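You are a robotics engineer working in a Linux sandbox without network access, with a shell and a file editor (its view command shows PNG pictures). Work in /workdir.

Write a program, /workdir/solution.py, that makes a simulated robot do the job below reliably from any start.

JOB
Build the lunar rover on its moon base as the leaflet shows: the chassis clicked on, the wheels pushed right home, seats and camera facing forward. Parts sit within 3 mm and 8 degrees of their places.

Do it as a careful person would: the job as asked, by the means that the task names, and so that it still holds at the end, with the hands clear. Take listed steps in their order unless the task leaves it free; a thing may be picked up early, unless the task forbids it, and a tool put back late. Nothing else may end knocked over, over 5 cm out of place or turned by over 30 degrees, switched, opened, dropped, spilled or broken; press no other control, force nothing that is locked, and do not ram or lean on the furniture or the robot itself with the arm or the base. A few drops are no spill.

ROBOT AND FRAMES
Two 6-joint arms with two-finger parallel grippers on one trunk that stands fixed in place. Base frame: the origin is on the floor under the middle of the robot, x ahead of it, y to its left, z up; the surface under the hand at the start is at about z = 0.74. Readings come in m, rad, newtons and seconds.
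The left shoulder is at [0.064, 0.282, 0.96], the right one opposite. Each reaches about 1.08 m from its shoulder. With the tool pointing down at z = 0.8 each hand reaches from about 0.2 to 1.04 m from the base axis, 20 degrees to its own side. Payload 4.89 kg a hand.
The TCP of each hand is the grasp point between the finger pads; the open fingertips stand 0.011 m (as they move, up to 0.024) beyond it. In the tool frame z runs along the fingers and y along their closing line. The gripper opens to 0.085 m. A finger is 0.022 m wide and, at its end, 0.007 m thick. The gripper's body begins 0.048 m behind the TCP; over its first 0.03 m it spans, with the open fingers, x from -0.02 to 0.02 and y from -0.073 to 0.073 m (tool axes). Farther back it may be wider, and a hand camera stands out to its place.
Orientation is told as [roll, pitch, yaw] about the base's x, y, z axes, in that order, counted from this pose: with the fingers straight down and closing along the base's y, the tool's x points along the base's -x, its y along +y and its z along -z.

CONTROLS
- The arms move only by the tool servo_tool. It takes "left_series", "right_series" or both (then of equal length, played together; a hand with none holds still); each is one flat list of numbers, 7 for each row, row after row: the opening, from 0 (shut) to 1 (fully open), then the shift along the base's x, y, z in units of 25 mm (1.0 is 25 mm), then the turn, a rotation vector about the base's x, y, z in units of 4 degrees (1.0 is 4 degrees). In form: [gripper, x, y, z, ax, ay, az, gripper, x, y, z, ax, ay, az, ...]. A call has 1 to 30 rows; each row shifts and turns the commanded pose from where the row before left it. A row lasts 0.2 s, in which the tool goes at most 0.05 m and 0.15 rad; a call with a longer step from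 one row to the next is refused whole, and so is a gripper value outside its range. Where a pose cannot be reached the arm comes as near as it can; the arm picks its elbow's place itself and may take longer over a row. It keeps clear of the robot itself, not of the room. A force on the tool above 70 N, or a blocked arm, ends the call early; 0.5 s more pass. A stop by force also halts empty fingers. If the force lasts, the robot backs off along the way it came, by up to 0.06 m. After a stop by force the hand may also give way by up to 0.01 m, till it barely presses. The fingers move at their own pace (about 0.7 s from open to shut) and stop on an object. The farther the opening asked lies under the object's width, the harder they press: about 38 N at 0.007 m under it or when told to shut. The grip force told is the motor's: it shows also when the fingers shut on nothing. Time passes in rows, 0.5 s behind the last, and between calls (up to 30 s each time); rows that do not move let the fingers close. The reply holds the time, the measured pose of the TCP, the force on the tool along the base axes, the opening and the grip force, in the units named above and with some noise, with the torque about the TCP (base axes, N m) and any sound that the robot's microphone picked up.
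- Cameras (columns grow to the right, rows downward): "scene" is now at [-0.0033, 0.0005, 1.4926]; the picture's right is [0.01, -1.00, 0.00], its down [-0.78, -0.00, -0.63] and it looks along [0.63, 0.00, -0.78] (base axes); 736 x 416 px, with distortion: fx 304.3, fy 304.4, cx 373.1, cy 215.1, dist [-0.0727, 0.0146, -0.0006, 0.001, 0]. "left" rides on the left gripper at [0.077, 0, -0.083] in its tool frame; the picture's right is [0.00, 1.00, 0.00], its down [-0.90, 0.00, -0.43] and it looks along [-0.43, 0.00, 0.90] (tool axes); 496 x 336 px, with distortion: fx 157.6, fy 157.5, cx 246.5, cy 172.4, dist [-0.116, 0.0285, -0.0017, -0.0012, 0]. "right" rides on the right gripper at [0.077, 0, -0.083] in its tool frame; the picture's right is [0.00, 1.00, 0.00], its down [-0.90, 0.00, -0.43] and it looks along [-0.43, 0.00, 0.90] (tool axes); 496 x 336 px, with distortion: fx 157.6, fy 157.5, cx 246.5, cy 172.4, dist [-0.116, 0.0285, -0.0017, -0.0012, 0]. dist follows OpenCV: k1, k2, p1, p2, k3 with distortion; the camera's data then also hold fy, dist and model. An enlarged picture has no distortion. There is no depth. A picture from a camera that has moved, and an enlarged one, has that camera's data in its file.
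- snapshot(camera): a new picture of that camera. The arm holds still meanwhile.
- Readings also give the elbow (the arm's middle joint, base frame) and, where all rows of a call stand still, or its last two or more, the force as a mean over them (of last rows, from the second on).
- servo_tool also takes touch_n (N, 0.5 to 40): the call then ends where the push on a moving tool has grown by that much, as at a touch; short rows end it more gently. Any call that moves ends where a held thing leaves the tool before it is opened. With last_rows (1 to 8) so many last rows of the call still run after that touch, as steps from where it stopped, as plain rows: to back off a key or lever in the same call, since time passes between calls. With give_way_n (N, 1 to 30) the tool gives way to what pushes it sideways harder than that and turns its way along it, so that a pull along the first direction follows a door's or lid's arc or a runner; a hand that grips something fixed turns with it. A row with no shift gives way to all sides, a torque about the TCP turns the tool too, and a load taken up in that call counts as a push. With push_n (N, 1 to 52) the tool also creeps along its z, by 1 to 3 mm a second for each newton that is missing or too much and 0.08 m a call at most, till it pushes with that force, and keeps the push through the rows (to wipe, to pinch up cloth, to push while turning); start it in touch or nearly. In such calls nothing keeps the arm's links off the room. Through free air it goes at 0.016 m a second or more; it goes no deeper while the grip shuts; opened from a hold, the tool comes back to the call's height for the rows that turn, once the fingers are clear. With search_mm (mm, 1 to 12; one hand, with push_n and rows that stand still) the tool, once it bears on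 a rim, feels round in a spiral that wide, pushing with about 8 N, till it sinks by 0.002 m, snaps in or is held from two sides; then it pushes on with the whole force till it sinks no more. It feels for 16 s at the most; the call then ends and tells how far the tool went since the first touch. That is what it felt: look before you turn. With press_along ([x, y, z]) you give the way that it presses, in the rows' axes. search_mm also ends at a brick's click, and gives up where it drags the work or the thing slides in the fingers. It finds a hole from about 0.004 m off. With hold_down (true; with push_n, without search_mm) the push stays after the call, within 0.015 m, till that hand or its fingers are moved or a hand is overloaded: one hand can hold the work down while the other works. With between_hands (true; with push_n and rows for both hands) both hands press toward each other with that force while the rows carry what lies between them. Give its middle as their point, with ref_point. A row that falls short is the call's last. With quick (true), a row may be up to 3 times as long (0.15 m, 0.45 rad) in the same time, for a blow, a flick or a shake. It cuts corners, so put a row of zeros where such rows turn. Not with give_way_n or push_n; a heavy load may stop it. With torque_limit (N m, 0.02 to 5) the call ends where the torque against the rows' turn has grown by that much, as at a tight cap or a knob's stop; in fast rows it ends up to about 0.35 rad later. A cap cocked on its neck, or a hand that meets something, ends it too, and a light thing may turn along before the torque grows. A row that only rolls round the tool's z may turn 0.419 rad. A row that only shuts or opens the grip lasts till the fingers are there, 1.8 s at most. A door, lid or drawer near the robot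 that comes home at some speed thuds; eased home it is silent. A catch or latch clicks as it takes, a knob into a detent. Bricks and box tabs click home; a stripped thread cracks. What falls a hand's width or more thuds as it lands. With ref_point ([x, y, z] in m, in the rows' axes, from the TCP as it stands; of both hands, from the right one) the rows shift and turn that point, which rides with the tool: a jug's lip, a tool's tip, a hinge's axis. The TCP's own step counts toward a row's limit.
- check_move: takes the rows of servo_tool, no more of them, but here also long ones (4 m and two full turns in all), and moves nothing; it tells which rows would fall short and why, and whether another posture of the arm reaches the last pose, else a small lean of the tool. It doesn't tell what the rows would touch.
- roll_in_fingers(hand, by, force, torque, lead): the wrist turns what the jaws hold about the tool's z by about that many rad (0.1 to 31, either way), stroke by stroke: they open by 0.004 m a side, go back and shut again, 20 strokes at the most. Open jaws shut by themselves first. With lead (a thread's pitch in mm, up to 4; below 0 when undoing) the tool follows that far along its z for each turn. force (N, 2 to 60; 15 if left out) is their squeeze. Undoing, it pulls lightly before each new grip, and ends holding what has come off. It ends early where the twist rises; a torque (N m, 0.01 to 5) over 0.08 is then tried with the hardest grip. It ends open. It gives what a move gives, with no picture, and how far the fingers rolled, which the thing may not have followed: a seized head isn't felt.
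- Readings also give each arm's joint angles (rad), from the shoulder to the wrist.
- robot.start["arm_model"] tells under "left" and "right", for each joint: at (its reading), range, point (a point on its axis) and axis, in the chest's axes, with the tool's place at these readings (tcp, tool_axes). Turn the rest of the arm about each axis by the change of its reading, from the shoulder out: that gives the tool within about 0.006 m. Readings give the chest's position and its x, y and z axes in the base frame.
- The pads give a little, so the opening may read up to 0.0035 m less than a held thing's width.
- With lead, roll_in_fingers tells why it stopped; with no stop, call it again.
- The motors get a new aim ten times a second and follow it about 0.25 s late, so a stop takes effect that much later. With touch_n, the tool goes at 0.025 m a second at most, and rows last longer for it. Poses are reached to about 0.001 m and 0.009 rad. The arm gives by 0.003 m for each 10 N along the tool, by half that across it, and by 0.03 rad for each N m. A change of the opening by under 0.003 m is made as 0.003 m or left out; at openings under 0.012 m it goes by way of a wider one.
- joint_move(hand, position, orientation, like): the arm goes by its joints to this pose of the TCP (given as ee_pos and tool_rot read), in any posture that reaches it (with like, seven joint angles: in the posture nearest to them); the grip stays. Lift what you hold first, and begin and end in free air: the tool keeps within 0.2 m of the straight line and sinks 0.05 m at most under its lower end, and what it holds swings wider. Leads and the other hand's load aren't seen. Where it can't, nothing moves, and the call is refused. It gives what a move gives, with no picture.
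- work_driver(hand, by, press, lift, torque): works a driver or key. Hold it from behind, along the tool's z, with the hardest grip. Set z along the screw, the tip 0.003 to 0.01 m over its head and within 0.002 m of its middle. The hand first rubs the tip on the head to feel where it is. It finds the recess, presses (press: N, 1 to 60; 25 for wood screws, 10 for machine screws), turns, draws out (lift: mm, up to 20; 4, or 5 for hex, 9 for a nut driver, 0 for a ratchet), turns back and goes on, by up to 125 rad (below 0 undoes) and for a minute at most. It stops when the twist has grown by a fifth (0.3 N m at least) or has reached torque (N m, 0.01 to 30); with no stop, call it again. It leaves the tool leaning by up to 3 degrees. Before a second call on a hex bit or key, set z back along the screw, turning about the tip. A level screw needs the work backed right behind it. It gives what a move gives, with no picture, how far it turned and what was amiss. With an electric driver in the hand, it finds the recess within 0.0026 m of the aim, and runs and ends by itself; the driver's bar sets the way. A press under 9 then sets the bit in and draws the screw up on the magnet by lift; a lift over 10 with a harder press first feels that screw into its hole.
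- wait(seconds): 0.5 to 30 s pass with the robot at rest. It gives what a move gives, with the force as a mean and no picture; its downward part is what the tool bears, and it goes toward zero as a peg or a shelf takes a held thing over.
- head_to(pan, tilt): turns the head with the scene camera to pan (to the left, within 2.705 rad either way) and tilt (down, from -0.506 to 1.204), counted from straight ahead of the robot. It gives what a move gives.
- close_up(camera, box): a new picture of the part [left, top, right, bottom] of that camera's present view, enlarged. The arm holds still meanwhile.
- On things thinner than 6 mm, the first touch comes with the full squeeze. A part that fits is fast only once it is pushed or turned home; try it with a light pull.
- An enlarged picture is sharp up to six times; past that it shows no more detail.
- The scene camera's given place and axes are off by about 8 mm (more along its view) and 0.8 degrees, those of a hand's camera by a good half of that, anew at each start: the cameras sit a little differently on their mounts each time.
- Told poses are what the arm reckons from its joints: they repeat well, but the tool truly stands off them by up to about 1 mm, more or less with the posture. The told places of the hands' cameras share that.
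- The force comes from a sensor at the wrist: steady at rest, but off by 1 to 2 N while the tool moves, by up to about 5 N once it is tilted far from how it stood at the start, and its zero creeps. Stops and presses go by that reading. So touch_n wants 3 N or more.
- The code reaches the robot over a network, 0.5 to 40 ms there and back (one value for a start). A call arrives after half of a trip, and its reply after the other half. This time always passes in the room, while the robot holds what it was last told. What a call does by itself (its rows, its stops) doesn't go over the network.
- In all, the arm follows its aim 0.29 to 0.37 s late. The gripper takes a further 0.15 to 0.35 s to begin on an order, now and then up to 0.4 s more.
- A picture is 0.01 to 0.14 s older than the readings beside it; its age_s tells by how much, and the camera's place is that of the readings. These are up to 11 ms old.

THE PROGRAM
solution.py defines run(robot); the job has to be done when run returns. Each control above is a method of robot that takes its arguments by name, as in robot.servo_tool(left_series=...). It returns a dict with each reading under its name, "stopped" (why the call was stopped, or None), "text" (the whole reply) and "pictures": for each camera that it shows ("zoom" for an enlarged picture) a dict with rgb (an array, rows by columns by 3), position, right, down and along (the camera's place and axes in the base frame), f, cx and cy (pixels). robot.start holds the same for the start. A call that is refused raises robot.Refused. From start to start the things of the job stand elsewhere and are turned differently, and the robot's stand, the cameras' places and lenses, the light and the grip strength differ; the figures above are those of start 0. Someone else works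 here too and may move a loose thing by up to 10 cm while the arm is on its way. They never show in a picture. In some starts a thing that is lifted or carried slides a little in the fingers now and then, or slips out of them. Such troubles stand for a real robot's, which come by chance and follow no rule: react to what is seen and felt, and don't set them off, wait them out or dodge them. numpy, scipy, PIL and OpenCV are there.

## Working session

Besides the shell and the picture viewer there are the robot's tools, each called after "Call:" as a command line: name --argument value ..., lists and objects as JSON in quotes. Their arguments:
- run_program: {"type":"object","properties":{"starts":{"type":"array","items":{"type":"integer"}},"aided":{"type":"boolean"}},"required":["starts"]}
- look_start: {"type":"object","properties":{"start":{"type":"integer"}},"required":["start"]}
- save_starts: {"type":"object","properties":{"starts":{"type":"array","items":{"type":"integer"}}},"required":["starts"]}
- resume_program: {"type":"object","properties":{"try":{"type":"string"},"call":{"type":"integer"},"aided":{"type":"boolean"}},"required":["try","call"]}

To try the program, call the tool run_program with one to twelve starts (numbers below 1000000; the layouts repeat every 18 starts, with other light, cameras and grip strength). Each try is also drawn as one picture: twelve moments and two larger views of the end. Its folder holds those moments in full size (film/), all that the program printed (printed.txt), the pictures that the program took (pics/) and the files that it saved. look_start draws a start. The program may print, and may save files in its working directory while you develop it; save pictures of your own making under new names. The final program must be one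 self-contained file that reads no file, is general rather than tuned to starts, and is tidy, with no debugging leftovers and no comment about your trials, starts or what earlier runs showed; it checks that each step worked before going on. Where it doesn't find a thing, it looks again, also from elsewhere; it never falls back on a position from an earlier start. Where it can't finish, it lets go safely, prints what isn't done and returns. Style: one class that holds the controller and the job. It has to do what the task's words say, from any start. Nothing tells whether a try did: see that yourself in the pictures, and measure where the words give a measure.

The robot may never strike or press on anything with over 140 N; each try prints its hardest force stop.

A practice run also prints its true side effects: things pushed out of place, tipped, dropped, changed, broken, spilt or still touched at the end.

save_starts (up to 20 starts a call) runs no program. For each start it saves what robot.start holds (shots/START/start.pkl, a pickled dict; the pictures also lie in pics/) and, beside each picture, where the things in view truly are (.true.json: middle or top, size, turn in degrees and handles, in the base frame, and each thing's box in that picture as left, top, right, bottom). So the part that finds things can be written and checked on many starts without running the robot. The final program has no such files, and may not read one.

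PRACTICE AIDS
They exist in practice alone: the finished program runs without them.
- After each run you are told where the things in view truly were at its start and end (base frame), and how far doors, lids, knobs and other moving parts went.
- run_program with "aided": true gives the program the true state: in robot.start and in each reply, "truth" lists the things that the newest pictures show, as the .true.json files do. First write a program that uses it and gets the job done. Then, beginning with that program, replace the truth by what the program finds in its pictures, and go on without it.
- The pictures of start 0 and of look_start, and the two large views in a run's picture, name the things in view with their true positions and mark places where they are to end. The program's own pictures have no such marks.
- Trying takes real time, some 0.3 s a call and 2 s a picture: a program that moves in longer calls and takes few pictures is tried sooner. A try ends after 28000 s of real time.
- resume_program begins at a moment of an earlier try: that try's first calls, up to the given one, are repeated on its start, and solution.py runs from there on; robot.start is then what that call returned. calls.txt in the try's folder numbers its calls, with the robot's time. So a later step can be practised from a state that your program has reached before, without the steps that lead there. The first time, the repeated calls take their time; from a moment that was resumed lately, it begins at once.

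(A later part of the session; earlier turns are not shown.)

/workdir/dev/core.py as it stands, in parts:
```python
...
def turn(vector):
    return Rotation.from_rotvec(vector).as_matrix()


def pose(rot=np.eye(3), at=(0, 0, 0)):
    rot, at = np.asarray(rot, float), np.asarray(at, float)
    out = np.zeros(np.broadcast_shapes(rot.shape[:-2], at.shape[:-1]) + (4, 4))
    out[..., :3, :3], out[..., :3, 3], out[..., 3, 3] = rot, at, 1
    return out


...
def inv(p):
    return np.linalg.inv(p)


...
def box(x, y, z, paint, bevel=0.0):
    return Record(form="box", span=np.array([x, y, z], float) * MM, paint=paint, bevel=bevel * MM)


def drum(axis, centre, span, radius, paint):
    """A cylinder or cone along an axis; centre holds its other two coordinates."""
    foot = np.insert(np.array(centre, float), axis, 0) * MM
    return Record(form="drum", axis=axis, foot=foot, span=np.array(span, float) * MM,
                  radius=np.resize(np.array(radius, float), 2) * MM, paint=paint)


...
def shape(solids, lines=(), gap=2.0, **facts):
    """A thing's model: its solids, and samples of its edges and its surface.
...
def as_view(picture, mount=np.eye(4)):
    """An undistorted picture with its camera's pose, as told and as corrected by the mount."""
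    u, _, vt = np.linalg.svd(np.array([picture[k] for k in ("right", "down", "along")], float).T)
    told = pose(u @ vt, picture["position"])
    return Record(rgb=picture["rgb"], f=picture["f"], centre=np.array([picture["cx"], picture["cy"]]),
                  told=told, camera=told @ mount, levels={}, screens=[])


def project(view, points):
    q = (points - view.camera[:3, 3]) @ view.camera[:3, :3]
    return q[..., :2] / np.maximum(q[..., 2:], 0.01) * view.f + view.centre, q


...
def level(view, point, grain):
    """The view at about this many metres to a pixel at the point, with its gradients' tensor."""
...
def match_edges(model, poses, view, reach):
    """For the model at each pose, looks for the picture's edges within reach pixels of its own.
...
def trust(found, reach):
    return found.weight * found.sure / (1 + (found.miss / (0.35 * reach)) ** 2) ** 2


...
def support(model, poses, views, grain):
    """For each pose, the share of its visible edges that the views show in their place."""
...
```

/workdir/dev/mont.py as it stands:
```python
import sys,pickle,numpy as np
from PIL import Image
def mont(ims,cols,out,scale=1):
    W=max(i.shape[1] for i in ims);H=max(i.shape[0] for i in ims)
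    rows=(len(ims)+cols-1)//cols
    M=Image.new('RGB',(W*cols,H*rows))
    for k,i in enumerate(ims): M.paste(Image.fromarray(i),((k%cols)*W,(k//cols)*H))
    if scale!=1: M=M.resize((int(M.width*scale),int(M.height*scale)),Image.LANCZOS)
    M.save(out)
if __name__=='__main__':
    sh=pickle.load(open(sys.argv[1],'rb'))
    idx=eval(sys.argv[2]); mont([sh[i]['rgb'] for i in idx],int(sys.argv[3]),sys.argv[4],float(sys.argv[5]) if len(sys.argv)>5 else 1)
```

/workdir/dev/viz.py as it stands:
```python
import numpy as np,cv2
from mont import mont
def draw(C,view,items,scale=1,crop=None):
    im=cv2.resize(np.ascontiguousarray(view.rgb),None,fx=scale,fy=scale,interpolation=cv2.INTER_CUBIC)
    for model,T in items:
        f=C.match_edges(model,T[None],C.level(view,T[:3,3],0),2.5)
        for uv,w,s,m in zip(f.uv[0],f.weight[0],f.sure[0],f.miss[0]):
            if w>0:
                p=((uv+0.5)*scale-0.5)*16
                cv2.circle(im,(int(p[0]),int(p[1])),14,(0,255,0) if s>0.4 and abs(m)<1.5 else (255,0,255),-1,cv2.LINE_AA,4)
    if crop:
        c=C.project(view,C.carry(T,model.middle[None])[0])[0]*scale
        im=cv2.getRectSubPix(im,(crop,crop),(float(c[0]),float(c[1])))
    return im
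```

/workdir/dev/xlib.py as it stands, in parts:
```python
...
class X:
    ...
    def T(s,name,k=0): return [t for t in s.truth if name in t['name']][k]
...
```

```bash
cd /workdir
cp solution.py dev/collect1.py; python3 -c "
import pickle
sh=pickle.load(open('runs/006_start0/shots.pkl','rb'))
print([(i,s['cam'],s['tag']) for i,s in enumerate(sh)])
"; python3 dev/mont.py runs/006_start0/shots.pkl "[2,3,4,7,8,9,12,13,14,22,23,24,27,28,29,32,33,34,37,38,39]" 6 /tmp/m.png 0.66; cat dev/geo.py
```

```text
[(0, 'left', 'seat'), (1, 'right', 'seat'), (2, 'right', 'seat'), (3, 'right', 'seat'), (4, 'right', 'seat'), (5, 'left', 'console'), (6, 'right', 'console'), (7, 'right', 'console'), (8, 'right', 'console'), (9, 'right', 'console'), (10, 'left', 'camera'), (11, 'right', 'camera'), (12, 'right', 'camera'), (13, 'right', 'camera'), (14, 'right', 'camera'), (15, 'left', 'chassis'), (16, 'right', 'chassis'), (17, 'right', 'chassis'), (18, 'right', 'chassis'), (19, 'right', 'chassis'), (20, 'right', 'battery'), (21, 'left', 'battery'), (22, 'left', 'battery'), (23, 'left', 'battery'), (24, 'left', 'battery'), (25, 'right', 'roof'), (26, 'left', 'roof'), (27, 'left', 'roof'), (28, 'left', 'roof'), (29, 'left', 'roof'), (30, 'right', 'mast'), (31, 'left', 'mast'), (32, 'left', 'mast'), (33, 'left', 'mast'), (34, 'left', 'mast'), (35, 'right', 'dish'), (36, 'left', 'dish'), (37, 'left', 'dish'), (38, 'left', 'dish'), (39, 'left', 'dish'), (40, 'right', 'wheel'), (41, 'left', 'wheel'), (42, 'left', 'wheel'), (43, 'left', 'wheel'), (44, 'left', 'wheel')]
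import sys,pickle,numpy as np
import core as C
from core import *
from viz import *
np.set_printoptions(precision=2,suppress=True,linewidth=170)
sh=pickle.load(open('../runs/005_start0/shots.pkl','rb'))
M={'right':pose(turn(np.array([-8.8,-1.8,-5.2])*1e-3),np.array([.46,.55,4.6])*1e-3),'left':pose(turn(np.array([-4.7,3.1,-10.4])*1e-3),np.array([.3,-.55,-6])*1e-3)}
def peg(x,y,z,p): return box((x-p.px,x+p.px),(y-p.py,y+p.py),(z,z+p.ph),'dark')
G={
'seat':(dict(x0=-12,x1=12,y=12.5,h=13,bx=7,H=39),lambda p:shape([box((p.x0,p.x1),(-p.y,p.y),(0,p.h),'b',.3),box((p.bx,p.x1),(-p.y,p.y),(p.h,p.H),'b',1)]),[.558,.384,.748],127,['x0']),
'console':(dict(x=7,y=15,H=30,bx=15,by=10,b0=23,b1=28),lambda p:shape([box((-p.x,p.x),(-p.y,p.y),(0,p.H),'b',.3),box((p.x,p.bx),(-p.by,p.by),(p.b0,p.b1),'b',1)]),[.57,.319,.748],-88,[]),
'camera':(dict(x=8,y=9,h=20,x0=-14,x1=10,hy=10,H=38,r=6,lz=29,lx=-23),lambda p:shape([box((-p.x,p.x),(-p.y,p.y),(0,p.h),'b',.3),box((p.x0,p.x1),(-p.hy,p.hy),(p.h,p.H),'b',1.5),drum(0,(0,p.lz),(p.lx,p.x0),p.r,'b')]),[.562,.217,.748],-78,[]),
'chest':(dict(x=13,y=18,H=20,s0=10,s1=13),lambda p:shape([box((-p.x,p.x),(-p.y,p.y),(0,p.H),'b',.3)],[((-p.x,s*y,p.H),(p.x,s*y,p.H),EZ) for s in(-1,1) for y in(p.s0,p.s1)]+[((k*p.x,s*y,0),(k*p.x,s*y,p.H),k*EX) for s in(-1,1) for k in(-1,1) for y in(p.s0,p.s1)]),[.635,.412,.745],-170,[]),
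'battery':(dict(x=16,y=19,H=20,px=3,py=6,ph=10),lambda p:shape([box((-p.x,p.x),(-p.y,p.y),(0,p.H),'b',.3),peg(0,0,p.H,p)]),[.488,-.002,.748],-49,[]),
'roof':(dict(x=20,y=28,h=10),lambda p:shape([box((-p.x,p.x),(-p.y,p.y),(p.h,14),'b'),box((-8,8),(-12,12),(0,p.h),'b')]),[.767,-.307,.748],-28,[]),
'mast':(dict(R=10,h=16,r=6,H=62,t=3.5,T=71),lambda p:shape([drum(2,(0,0),(0,p.h),p.R,'g'),drum(2,(0,0),(p.h,p.H),p.r,'g'),drum(2,(0,0),(p.H,p.T),p.t,'g')]),[.453,-.314,.748],7,[]),
'dish':(dict(R=24,R0=24,h=12,r=8),lambda p:shape([drum(2,(0,0),(0,p.h),p.r,'g'),drum(2,(0,0),(p.h,20),(p.R0,p.R),'g'),drum(2,(0,0),(20,30),(2.6,2),'g')]),[.579,-.418,.740],7,[]),
'wheel':(dict(R=24,w=8,R1=22.5,W=9,r=17.5,hub=7.5,hole=3.5),lambda p:shape([drum(1,(0,0),(-p.w,p.w),p.R,'g'),drum(1,(0,0),(-p.W,-p.w),(p.R1,p.R),'g'),drum(1,(0,0),(p.w,p.W),(p.R,p.R1),'g')]+[drum(1,(0,0),(-p.W-.01,p.W+.01),r,'g') for r in()]),[.497,-.198,.772],-90,['r','hub','hole']),
'chassis':(dict(x=100,y=28,H=14,px=3,py=6,ph=10,x1=-86,x2=-55,x3=-26,x4=10,sy=14,x5=52,x6=88,r=4,a1=-60,a2=66,az=7,ar=3.5,ay=52.5,cy=34,cr=5),lambda p:shape([box((-p.x,p.x),(-p.y,p.y),(0,p.H),'g',.3)]+[peg(x,y,p.H,p) for x,y in[(p.x1,0),(p.x2,0),(p.x3,0),(p.x4,p.sy),(p.x4,-p.sy),(p.x5,0)]]+[drum(2,(p.x6,0),(p.H,p.H+p.ph),p.r,'g')]+[drum(1,(a,p.az),sorted((s*y0,s*y1)),r,'g') for a in(p.a1,p.a2) for s in(-1,1) for y0,y1,r in[(p.y,p.cy,p.cr),(p.cy,p.ay,p.ar)]]),[.672,.27,.748],-87,[]),
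'base':(dict(x=125,y=85,H=20,x1=-28,x2=28,R=9,h=38,r1=4,r2=6,T=48),lambda p:shape([box((-p.x,p.x),(-p.y,p.y),(0,p.H),'g')]+[d for x,r in[(p.x1,p.r1),(p.x2,p.r2)] for d in[drum(2,(x,0),(p.H,p.h),p.R,'g'),drum(2,(x,0),(p.h,p.T-1),r,'g'),drum(2,(x,0),(p.T-1,p.T),(r,r-1),'g')]]),[.651,-.018,.748],-95,[]),
}
def measure(name,V,par,mk,T,fixed,fixz=True,gr=(1.6e-3,.8e-3,.4e-3)):
    T=fit(mk(Record(**par)),T,V,gr)[0]
    keys=[k for k in par if k not in fixed]
    for it,(grain,reach) in enumerate([(.8e-3,5)]*2+[(.4e-3,5)]*3+[(0,4)]*3+[(0,2.5)]*3):
        m=mk(Record(**par)); A=[];b=[];w=[]
        ms=[]
        for k in keys:
            m2=mk(Record(**{**par,k:par[k]+1e-3}))
            if len(m2.point)!=len(m.point): m2=mk(Record(**{**par,k:par[k]-1e-3})); ms.append((m2,-1e-3))
            else: ms.append((m2,1e-3))
        for v in V:
            f=match_edges(m,T[None],level(v,T[:3,3],grain),reach); eye=carry(inv(T),v.camera[None,:3,3])
            ok=f.weight[0]>0; p0=outline(m,eye)[0][0]
            cols=[np.sum(((outline(m2,eye)[0][0]-p0)/e)@T[:3,:3].T*f.gradient[0],1) if len(m2.point)==len(m.point) else np.zeros(len(p0)) for m2,e in ms]
            A.append(np.c_[f.gradient[0]*1e-3,np.cross(f.points[0]-T[:3,3],f.gradient[0])*1e-2,np.array(cols).T][ok]);b.append(f.miss[0][ok]);w.append(trust(f,reach*1.5)[0][ok])
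        A=np.concatenate(A);b=np.concatenate(b);w=np.concatenate(w)
        x=np.linalg.solve((A.T*w)@A+np.eye(A.shape[1])*3,(A.T*w)@b)
        T=pose(turn(x[3:6]*1e-2)@T[:3,:3],T[:3,3]+x[:3]*1e-3)
        for k,d in zip(keys,x[6:]): par[k]+=d
    print(name,{k:round(float(v),2) for k,v in par.items()},'\n   pos',T[:3,3]*1e3,'rpy',Rotation.from_matrix(T[:3,:3]).as_euler('xyz',degrees=True),'sup',support(m,T,V,.4e-3))
    return m,T
if __name__=='__main__':
  ims=[]
  for name in sys.argv[1:] or G:
    par,mk,at,yaw,fixed=G[name]
    V=[as_view(s,M[s['cam']]) for s in sh if s['tag']==name or (name,s['tag'])==('base','posts')]
    T=pose(turn([0,0,np.radians(yaw)]),at)
    if name=='chest': T=pose(turn([-.26,0,0])@T[:3,:3],at)
    m,T=measure(name,V,par,mk,T,fixed)
    ims+=[draw(C,v,[(m,T)],1,300) for v in (V[1],V[3] if name!='chassis' else V[10],V[4])]
  mont(ims,6,'/tmp/a.png')
```

View /tmp/m.png

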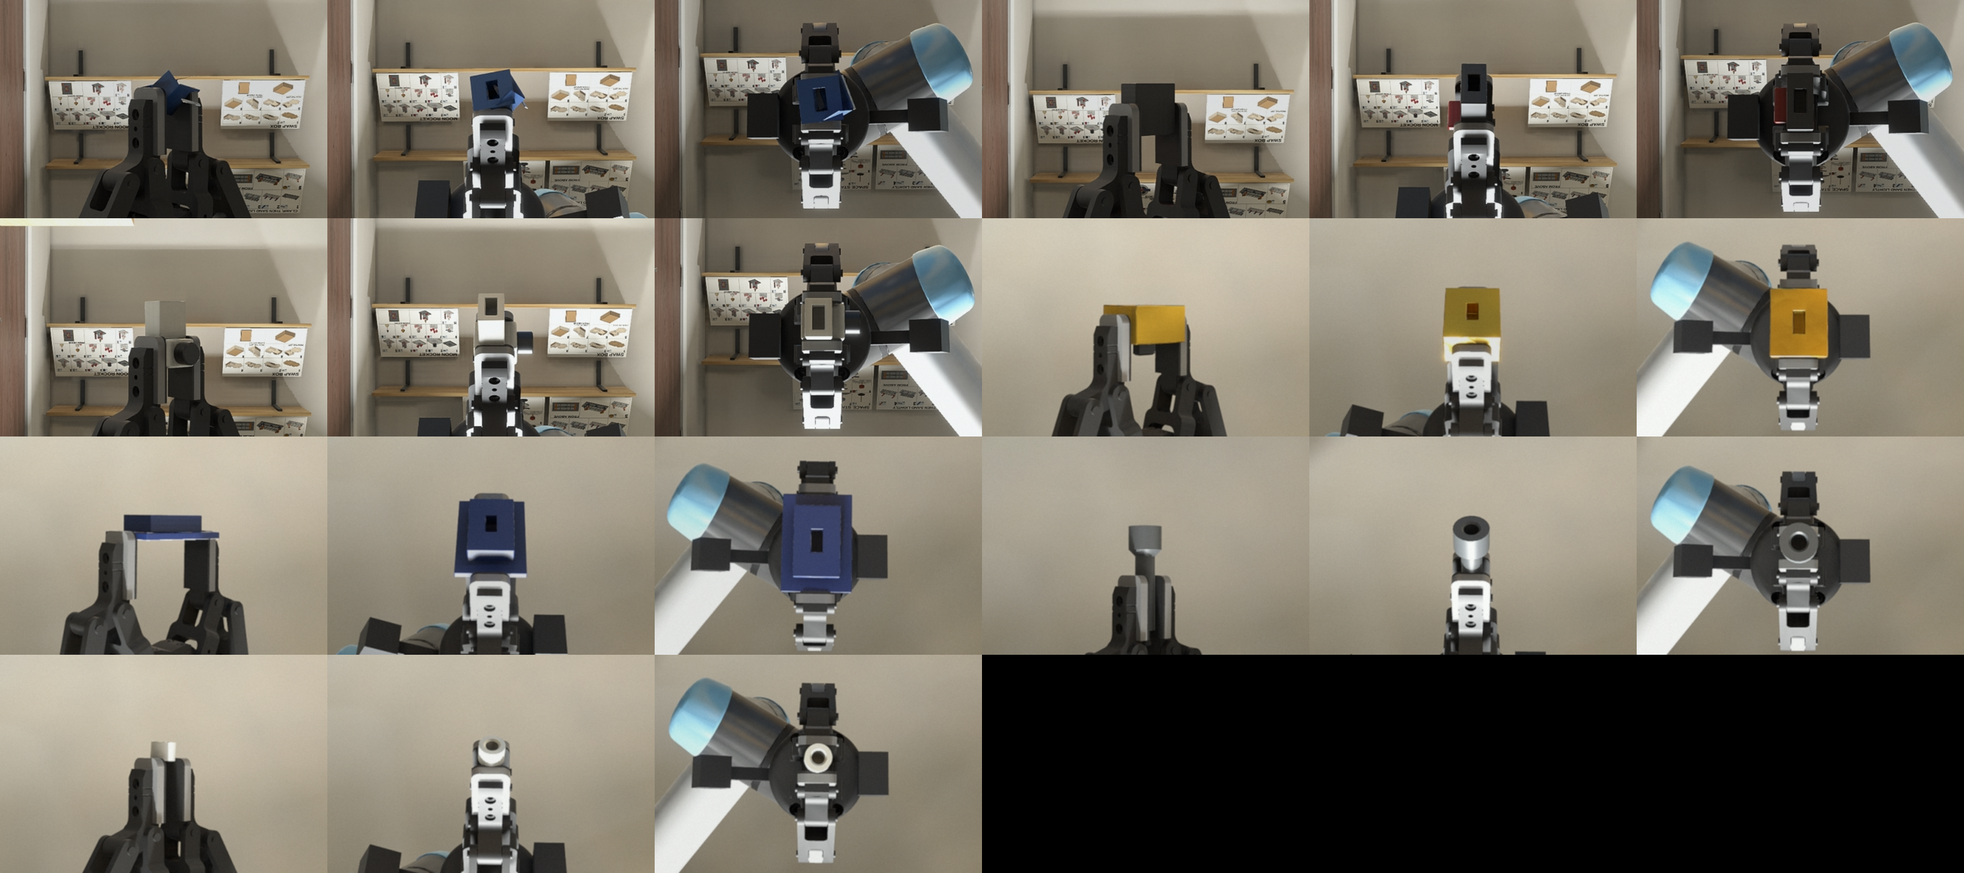

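```bash
cd /workdir/dev; cat >> core.py <<'E'


def mosaic(pictures):
    """One view from overlapping enlargements that one camera took from one place."""
    f = np.median([p["f"] for p in pictures])
    corners = np.array([(np.array([(0, 0), p["rgb"].shape[1::-1]]) - (p["cx"], p["cy"])) * f / p["f"]
                        for p in pictures])
    centre = -corners[:, 0].min(0)
    size = tuple(int(n) for n in corners[:, 1].max(0) + centre)
    total, weights = np.zeros(size[::-1] + (3,), np.float32), np.zeros(size[::-1] + (1,), np.float32)
    for p in pictures:
        k = f / p["f"]
        warp = np.array([[k, 0, centre[0] - k * p["cx"]], [0, k, centre[1] - k * p["cy"]]])
        ramps = [np.minimum(np.arange(n), np.arange(n)[::-1]) ** 2 for n in p["rgb"].shape[:2]]
        weight = cv2.warpAffine(np.outer(*ramps).astype(np.float32), warp, size)[..., None]
        total += cv2.warpAffine(p["rgb"], warp, size, flags=cv2.INTER_CUBIC, borderMode=cv2.BORDER_REPLICATE) * weight
        weights += weight
    rgb = np.round(total / np.maximum(weights, 1e-6)).astype(np.uint8)
    return dict(pictures[0], rgb=rgb, f=f, cx=centre[0], cy=centre[1])
E
cat > data.py <<'E'
import pickle,glob,numpy as np
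np.set_printoptions(precision=2,suppress=True,linewidth=190)
RUNS=sorted([d for p in('013','014','015') for d in glob.glob(f'/workdir/runs/{p}_start*')],key=lambda d:int(d.split('start')[-1])%18)
def load(L): return pickle.load(open(RUNS[L]+'/shots.pkl','rb'))
NAME={'base':'base','wheel':'wheel','seat':'seat','console':'console','chest':'chest','camera':'camera','block':'battery','roof':'roof','mast':'mast','dish':'dish','chassis':'chassis','leaflet':'leaflet','board':'mat','t-shirt':'shirt'}
def kind(t): return NAME.get(t['name'].split()[-1],t['name'])
E
python3 -c "
from core import *; from data import *; from mont import mont
import time
ims=[]
for L in range(18):
    sh=load(L); t=time.time(); m=mosaic(sh[1:13]); pickle.dump((m,sh[0]['truth']),open(f'/tmp/mosaic{L}.pkl','wb'))
    ims.append(cv2.resize(m['rgb'],None,fx=.25,fy=.25,interpolation=cv2.INTER_AREA)); print(L,m['rgb'].shape,round(m['f']),round(sh[0]['f']),np.array(m['position']),round(time.time()-t,2),[ (t['centre'],t['yaw']) for t in sh[0]['truth'] if 'leaf' in t['name']])
mont(ims,3,'/tmp/m.png')
"
```

```text
0 (1104, 2593, 3) 1607 296 [-0.01 -0.    1.49] 1.26 []
1 (1103, 2593, 3) 1603 382 [-0.01 -0.    1.49] 1.23 []
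2 (1105, 2597, 3) 1608 350 [-0.01 -0.    1.49] 1.18 []
3 (1103, 2594, 3) 1602 381 [-0.01  0.    1.49] 1.02 []
4 (1100, 2589, 3) 1600 340 [-0.01 -0.    1.49] 1.2 []
5 (1099, 2588, 3) 1603 307 [-0.01  0.    1.49] 1.21 []
6 (1101, 2593, 3) 1602 345 [-0.01  0.    1.49] 1.15 []
7 (1097, 2587, 3) 1602 291 [-0.01 -0.    1.49] 1.21 []
8 (1100, 2589, 3) 1601 379 [-0.01 -0.    1.49] 1.22 []
9 (1096, 2587, 3) 1600 326 [-0.01  0.    1.49] 1.07 []
10 (1096, 2587, 3) 1600 303 [-0.01  0.    1.49] 1.05 []
11 (1100, 2588, 3) 1602 378 [-0.01 -0.    1.49] 1.24 []
12 (1098, 2587, 3) 1601 318 [-0.01 -0.    1.49] 1.19 []
13 (1104, 2594, 3) 1607 356 [-0.01  0.    1.49] 1.24 []
14 (1099, 2587, 3) 1602 330 [-0.01 -0.    1.49] 1.18 []
15 (1102, 2592, 3) 1604 352 [-0.    0.    1.48] 1.06 []
16 (1099, 2586, 3) 1603 285 [-0.01 -0.    1.49] 1.13 []
17 (1099, 2591, 3) 1600 288 [-0.01 -0.    1.49] 1.18 []
```

View /tmp/m.png

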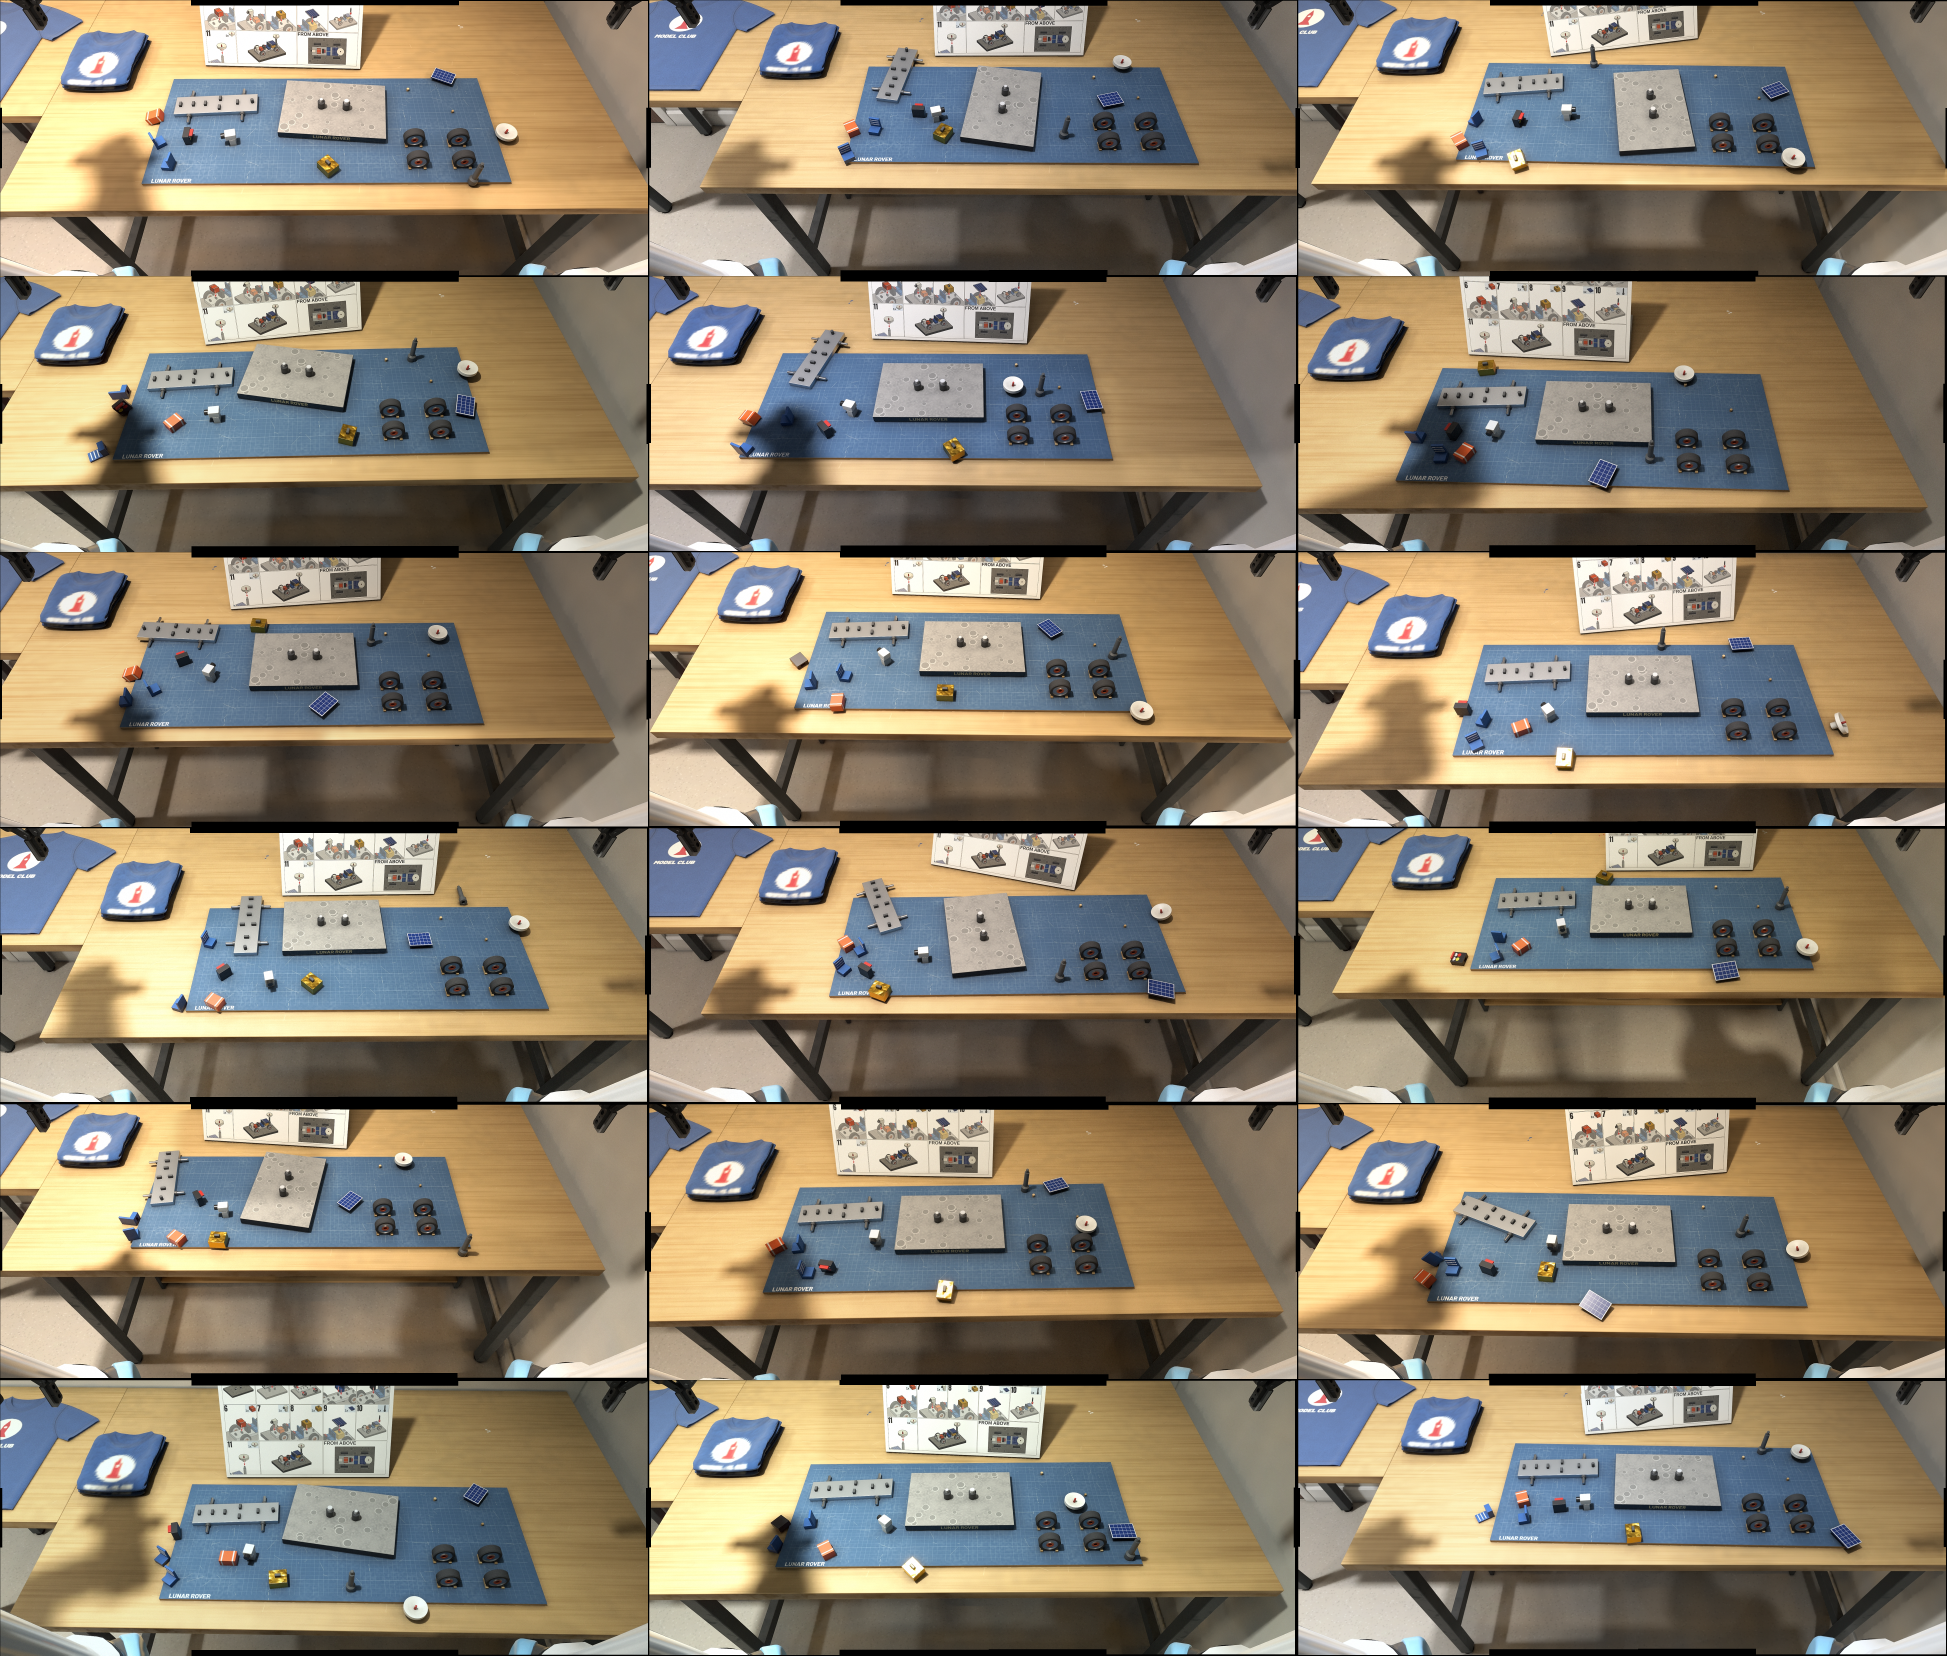

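```bash
cd /workdir/dev; python3 -c "
from core import *; from data import *; from mont import mont
ims=[]
def crop(s,k=2,w=110):
    n,i=s['tag'].split(':'); v=as_view(s); 
    c=np.array(sh[0]['truth'][int(i)]['centre']); uv=project(v,c)[0]
    return cv2.resize(cv2.getRectSubPix(np.ascontiguousarray(s['rgb']),(150,150),(float(uv[0]),float(uv[1]))),None,fx=1.6,fy=1.6,interpolation=cv2.INTER_CUBIC)
for L,n,ks in[(11,'console',[0,1,2]),(7,'console',[0,1,2]),(1,'console',[0,1]),(8,'dish',[0,1,2]),(10,'dish',[0,1]),(9,'mast',[0,1,2]),(1,'wheel',[0,1,2]),(17,'seat',[0,1,2]),(1,'seat',[0,1]),(1,'camera',[0,1]),(9,'block',[0,1]),(14,'roof',[0,1]),(8,'block',[0,1])]:
    sh=load(L); c=[s for s in sh if s['tag'].startswith(n)]
    ims+=[crop(c[k]) for k in ks]
mont(ims,8,'/tmp/m.png')
"
```

```text
(no output)
```

View /tmp/m.png

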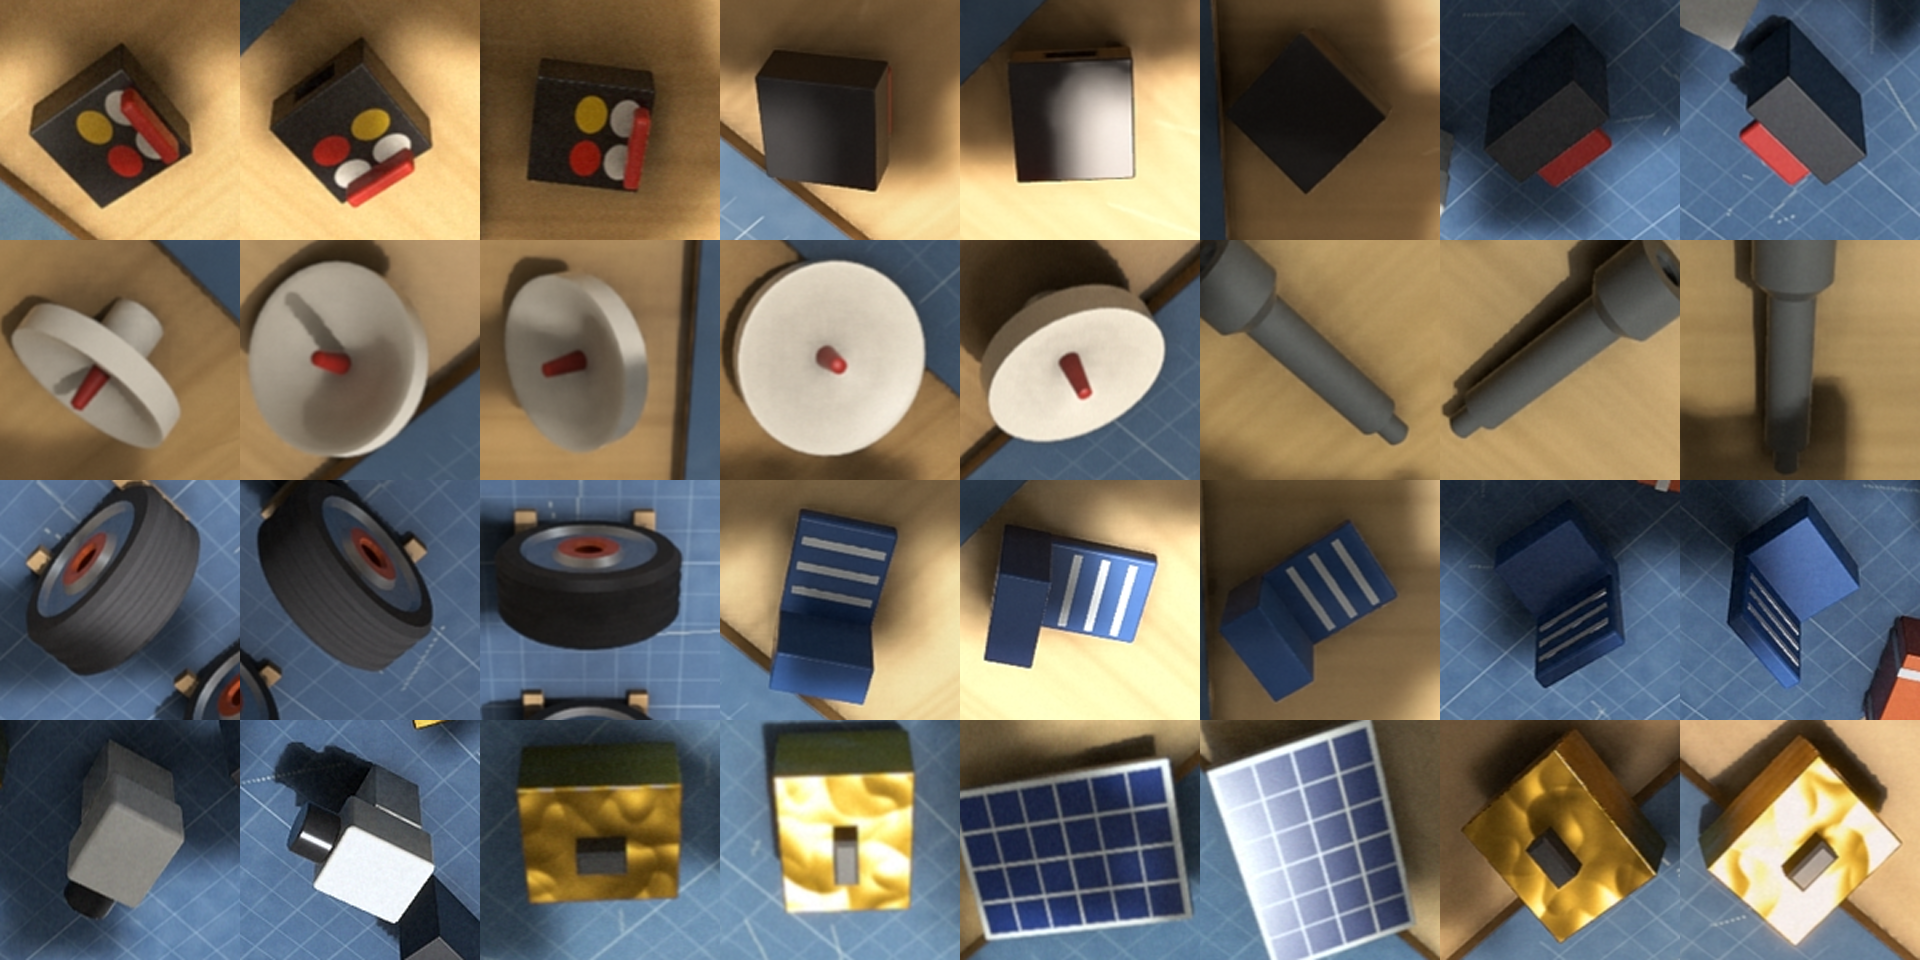

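```bash
cd /workdir/dev; cat >> core.py <<'E'


def calibrate(views, things, grains, doubt):
    """Finds how the views' camera sits on its mount, together with the things' poses.

    things holds (model, pose, free); doubt is the mount's expected error (3 shifts, 3 turns).
    The views are corrected in place; gives the mount and the poses.
    """
    mount, poses = inv(views[0].told) @ views[0].camera, [at for _, at, _ in things]
    for grain, reach in itertools.product(grains, (5, 3.5, 2.5)):
        count = 6 + 6 * len(things)
        stiff, pull = np.zeros((count, count)), np.zeros(count)
        for view, (k, (model, _, free)) in itertools.product(views, enumerate(things)):
            f = match_edges(model, poses[k][None], level(view, poses[k][:3, 3], grain), reach)
            gradient, points, axes = f.gradient[0], f.points[0], view.camera[:3, :3]
            rows = np.zeros((len(points), count))
            rows[:, :6] = -np.c_[gradient @ axes, np.cross(points - view.camera[:3, 3], gradient) @ axes]
            rows[:, 6 * k + 6:6 * k + 12] = np.c_[gradient, np.cross(points - poses[k][:3, 3], gradient)] * free
            weighted = rows.T * trust(f, 1.5 * reach)[0] / 4
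            stiff, pull = stiff + weighted @ rows, pull + weighted @ f.miss[0]
        prior = 1 / np.square(doubt)
        pull[:6] -= prior * np.r_[mount[:3, 3], Rotation.from_matrix(mount[:3, :3]).as_rotvec()]
        step = np.linalg.solve(stiff + np.diag(np.r_[prior, np.full(count - 6, 1e3)]), pull).reshape(-1, 6)
        mount = mount @ pose(turn(step[0, 3:]), step[0, :3])
        poses = [pose(turn(s[3:]) @ at[:3, :3], at[:3, 3] + s[:3]) for s, at in zip(step[1:], poses)]
        for view in views:
            view.camera = view.told @ mount
    return mount, poses
E
cat > calib0.py <<'E'
from core import *; from data import *
import time
base=shape([box((-125,125),(-85,85),(0,20),'g')]+[d for x,r in[(-30,4.2),(30,6.2)] for d in[drum(2,(x,0),(20,40),9,'g'),drum(2,(x,0),(40,47),r,'g'),drum(2,(x,0),(47,48),(r,r-1),'g')]],gap=4)
out={}
for L in range(18):
    sh=load(L); t=sh[0]['truth'][0]; assert kind(t)=='base'
    T0=pose(turn([0,0,np.radians(t['yaw'])]),np.array(t['centre'])-[0,0,.024])
    for h in('left','right'):
        V=[as_view(s) for s in sh if s['cam']==h and s['tag'] in('base',)]
        t0=time.time()
        m,(T,)=calibrate(V,[(base,T0,np.array([1,1,1,0,0,1]))],[3e-3,1.5e-3,0],np.array([.003,.003,.006,.008,.008,.008]))
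        m2,(T2,)=calibrate(V,[(base,pose(T[:3,:3],[*T[:2,3],.748]),np.array([1,1,0,0,0,1]))],[1.5e-3,0],np.array([.003,.003,.006,.008,.008,.008]))
        out[L,h]=m2
        print(L,h[0],m[:3,3]*1e3,Rotation.from_matrix(m[:3,:3]).as_rotvec()*1e3,'d',(T[:3,3]-T0[:3,3])*1e3,'| z fixed',m2[:3,3]*1e3,Rotation.from_matrix(m2[:3,:3]).as_rotvec()*1e3,(T2[:2,3]-T0[:2,3])*1e3,round(np.degrees(np.arctan2(T2[1,0],T2[0,0])),2),support(base,T2,V,0),round(time.time()-t0,1))
pickle.dump(out,open('/tmp/mounts.pkl','wb'))
E
python3 calib0.py
```

```text
0 l [-1.47 -0.74  0.74] [-0.58  1.38  2.01] d [0.68 0.46 0.57] | z fixed [-1.41 -1.02  1.24] [-0.69  1.18  2.  ] [0.7  0.46] -94.83 [0.87] 0.2
0 r [ -0.83   0.12 -10.74] [ 1.8   1.43 -2.5 ] d [ 0.52  0.3  -0.37] | z fixed [ -0.88   0.26 -11.07] [ 1.75  1.57 -2.45] [0.51 0.31] -95.13 [0.87] 0.2
1 l [  1.99   4.76 -10.41] [-0.46 -4.28 -0.4 ] d [ 0.01 -0.16  3.75] | z fixed [ 1.76  4.62 -6.37] [ 3.73 -3.78 -0.23] [-0.11 -0.13] 170.3 [0.86] 0.2
1 r [ 2.71  5.46 -5.25] [-6.61  0.12  2.9 ] d [ 0.76 -0.85  3.04] | z fixed [ 2.46  5.47 -1.85] [-2.72  0.81  2.61] [ 0.6  -0.82] 170.3 [0.87] 0.2
2 l [-4.1   0.28 -6.61] [ 6.67 -1.91 -2.7 ] d [ 0.48 -1.    0.24] | z fixed [-4.08  0.15 -6.4 ] [ 6.54 -1.97 -2.67] [ 0.49 -1.  ] -175.5 [0.87] 0.2
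2 r [ 0.8  -4.93 -6.26] [3.2  4.44 2.24] d [ 0.63 -0.4   0.27] | z fixed [ 0.81 -5.13 -6.04] [2.91 4.42 2.28] [ 0.66 -0.4 ] -175.61 [0.89] 0.2
3 l [-3.33  1.19 -0.26] [ 3.93  3.38 -2.13] d [ 0.12  0.46 -0.3 ] | z fixed [-3.34  1.32 -0.53] [ 3.92  3.37 -2.01] [0.11 0.46] -100.56 [0.82] 0.2
3 r [ 3.78  0.07 -3.93] [-1.85  4.24  0.78] d [ 0.61 -0.16  0.02] | z fixed [ 3.79  0.07 -3.91] [-1.85  4.22  0.76] [ 0.61 -0.16] -100.72 [0.86] 0.2
4 l [ 1.31  2.2  -3.3 ] [ 1.2   0.49 -1.27] d [-0.75 -0.94 -0.06] | z fixed [ 1.31  2.23 -3.36] [ 1.22  0.48 -1.27] [-0.76 -0.94] -90.06 [0.85] 0.2
4 r [-2.23  2.8  -3.29] [ 2.57 -0.09 -0.62] d [ 0.44 -0.13 -0.23] | z fixed [-2.21  2.91 -3.49] [ 2.62 -0.22 -0.39] [ 0.43 -0.12] -90.01 [0.88] 0.2
5 l [ 0.13 -1.29  0.98] [ 3.26 -3.4  -1.65] d [-0.66  0.51 -0.22] | z fixed [ 0.12 -1.19  0.79] [ 3.27 -3.35 -1.65] [-0.66  0.51] -91.48 [0.87] 0.2
5 r [0.06 1.16 2.14] [-0.6  -0.68 -2.44] d [0.81 0.69 0.09] | z fixed [0.06 1.11 2.22] [-0.61 -0.69 -2.44] [0.81 0.69] -91.83 [0.87] 0.2
6 l [ 1.29 -1.37  0.9 ] [-9.67  3.26  0.44] d [0.34 0.15 9.42] | z fixed [ 1.36 -1.57 10.71] [ 0.93  3.32 -1.14] [0.22 0.15] -89.96 [0.82] 0.3
6 r [-1.97  2.34  0.94] [-0.09 -4.74  1.96] d [0.84 0.47 0.1 ] | z fixed [-1.96  2.28  1.03] [-0.12 -4.76  1.94] [0.84 0.47] -89.7 [0.88] 0.2
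7 l [ 1.58  3.4  -5.13] [2.53 3.63 0.26] d [-0.61 -0.32 -1.34] | z fixed [ 1.48  3.95 -6.32] [ 2.39  4.03 -0.07] [-0.67 -0.33] -89.71 [0.85] 0.2
7 r [ 0.44  2.2  -6.05] [-11.79   4.11   0.07] d [0.68 0.34 9.14] | z fixed [0.25 1.9  3.38] [-2.22  4.88 -0.84] [0.59 0.34] -89.79 [0.88] 0.3
8 l [ 1.39 -0.86  1.67] [-1.54 -5.78 -3.34] d [ 0.87  0.76 -0.4 ] | z fixed [ 1.4  -0.67  1.32] [-1.48 -5.82 -3.26] [0.86 0.76] -89.94 [0.88] 0.2
8 r [  3.73   1.51 -10.51] [-1.44  0.6  -0.78] d [0.72 0.69 0.15] | z fixed [  3.74   1.46 -10.37] [-1.38  0.58 -0.8 ] [0.72 0.69] -90.06 [0.87] 0.2
9 l [-0.62  2.91 -6.67] [-3.61  2.43  0.14] d [-0.79  0.15  9.75] | z fixed [-0.7   2.39  3.34] [5.88 2.15 2.18] [-0.88  0.15] -88.68 [0.8] 0.2
9 r [3.17 1.49 2.03] [ 6.75 -5.21 -2.28] d [-0.37 -0.23 -0.65] | z fixed [3.16 2.   1.49] [ 7.4  -5.19 -2.33] [-0.4  -0.24] -88.66 [0.83] 0.2
10 l [-4.82  0.13 -5.21] [-4.24  0.59 -0.99] d [-0.06  0.92  5.37] | z fixed [-4.66 -1.12  0.24] [-1.45 -0.15  0.73] [-0.13  0.91] 6.93 [0.84] 0.2
10 r [  2.77   2.39 -13.69] [-10.96   2.71  -1.62] d [-0.57  0.17  4.6 ] | z fixed [ 2.9   1.83 -8.9 ] [-7.2   2.04 -0.03] [-0.72  0.13] 7.14 [0.85] 0.2
11 l [ 1.72 -2.   -1.98] [ 4.92  0.72 -4.8 ] d [-0.65 -0.42  0.9 ] | z fixed [ 1.77 -2.37 -1.14] [ 5.01  0.55 -4.75] [-0.63 -0.42] -90.15 [0.87] 0.2
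11 r [ 0.51 -5.81  6.29] [-6.77  4.46  1.67] d [-0.25  0.9  -0.4 ] | z fixed [ 0.5  -5.58  5.95] [-6.59  4.51  1.63] [-0.26  0.9 ] -90.04 [0.89] 0.2
12 l [ 3.19  5.03 -7.11] [-2.84 -2.25  0.71] d [0.98 0.32 2.79] | z fixed [ 2.93  5.14 -3.96] [ 1.01 -1.39 -0.01] [0.83 0.35] 169.78 [0.86] 0.2
12 r [ 3.09  0.99 -3.23] [-4.62 -7.14 -1.27] d [0.26 0.88 3.41] | z fixed [2.54 0.53 0.42] [-1.64 -5.42 -2.01] [0.19 0.89] 169.89 [0.87] 0.2
13 l [-1.97 -1.02 -1.48] [-2.19  2.97  5.89] d [0.81 0.19 0.97] | z fixed [-1.96 -1.49 -0.63] [-2.37  2.93  5.79] [0.83 0.19] -89.55 [0.86] 0.2
13 r [ 1.09  0.6  -0.88] [-1.25 -0.72  0.62] d [-0.57 -0.07 -0.17] | z fixed [ 1.08  0.7  -1.02] [-1.18 -0.7   0.66] [-0.58 -0.07] -89.78 [0.9] 0.2
14 l [ 1.69  0.44 -4.25] [-0.39 -3.01 -2.87] d [ 0.6  -0.83  0.65] | z fixed [ 1.69  0.24 -3.64] [-0.18 -3.02 -2.88] [ 0.61 -0.83] -89.85 [0.84] 0.2
14 r [-1.67 -4.99 -9.61] [-1.78  6.42  1.31] d [ 0.23 -0.32  0.17] | z fixed [-1.69 -5.06 -9.45] [-1.77  6.47  1.31] [ 0.23 -0.32] -89.67 [0.86] 0.2
15 l [-0.34 -0.71 -4.77] [0.86 1.73 1.17] d [ 0.6  -0.47  0.51] | z fixed [-0.31 -0.83 -4.28] [1.12 1.63 1.17] [ 0.62 -0.47] 81.23 [0.86] 0.2
15 r [ 2.6   4.16 -2.96] [ 4.75 10.24  5.77] d [ 1.02 -0.11  0.11] | z fixed [ 2.6   4.11 -2.86] [ 4.76 10.25  5.74] [ 1.02 -0.11] 81.4 [0.84] 0.2
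16 l [ 0.83 -1.12 -5.51] [5.04 0.44 2.65] d [-0.31 -0.34  0.13] | z fixed [ 0.84 -1.17 -5.4 ] [5.05 0.4  2.67] [-0.3  -0.34] -89.74 [0.84] 0.2
16 r [ 1.36  1.79 -2.03] [5.28 1.36 4.2 ] d [-0.33  0.39 -0.5 ] | z fixed [ 1.36  2.06 -2.46] [5.44 1.3  4.33] [-0.35  0.39] -89.87 [0.87] 0.2
17 l [ 0.43 -1.3   0.38] [-0.14  3.74  4.03] d [-0.19 -0.16  0.35] | z fixed [ 0.47 -1.48  0.69] [-0.2   3.63  4.  ] [-0.19 -0.16] -91.19 [0.87] 0.2
17 r [ 2.1  -4.36 -2.19] [ 2.27 -1.99  2.04] d [ 0.04  0.5  -0.96] | z fixed [ 2.06 -3.9  -3.04] [ 2.4  -1.95  2.45] [0.01 0.5 ] -91.36 [0.87] 0.2
```

```bash
cd /workdir/dev; cat > t1.py <<'E'
from core import *; from data import *; import core as C
from viz import draw; from mont import mont
base=shape([box((-125,125),(-85,85),(0,20),'g')]+[d for x,r in[(-30,4.2),(30,6.2)] for d in[drum(2,(x,0),(20,40),9,'g'),drum(2,(x,0),(40,47),r,'g'),drum(2,(x,0),(47,48),(r,r-1),'g')]],gap=4)
ims=[]
for L,h in[(1,'left'),(7,'right'),(10,'right')]:
    sh=load(L); t=sh[0]['truth'][0]
    T0=pose(turn([0,0,np.radians(t['yaw'])]),np.array(t['centre'])-[0,0,.024])
    V=[as_view(s) for s in sh if s['cam']==h and s['tag'] in('base',)]
    m,(T,)=calibrate(V,[(base,T0,np.array([1,1,1,0,0,1]))],[3e-3,1.5e-3,0],np.array([.003,.003,.006,.008,.008,.008]))
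    print([support(base,T,[v],0) for v in V],[v.told[:3,3] for v in V])
    ims+=[draw(C,v,[(base,T)]) for v in V]
mont(ims,4,'/tmp/m.png')
E
python3 t1.py
```

```text
[array([0.89]), array([0.75]), array([0.9]), array([0.85])] [array([ 0.65, -0.02,  1.07]), array([ 0.52, -0.07,  0.99]), array([ 0.66, -0.12,  1.07]), array([ 0.66, -0.07,  0.99])]
[array([0.89]), array([0.44]), array([0.85]), array([0.86])] [array([0.66, 0.05, 1.07]), array([ 0.53, -0.  ,  0.99]), array([ 0.66, -0.05,  1.07]), array([0.68, 0.  , 0.99])]
[array([0.9]), array([0.7]), array([0.86]), array([0.82])] [array([0.65, 0.03, 1.07]), array([ 0.51, -0.02,  0.99]), array([ 0.65, -0.07,  1.07]), array([ 0.66, -0.02,  0.99])]
```

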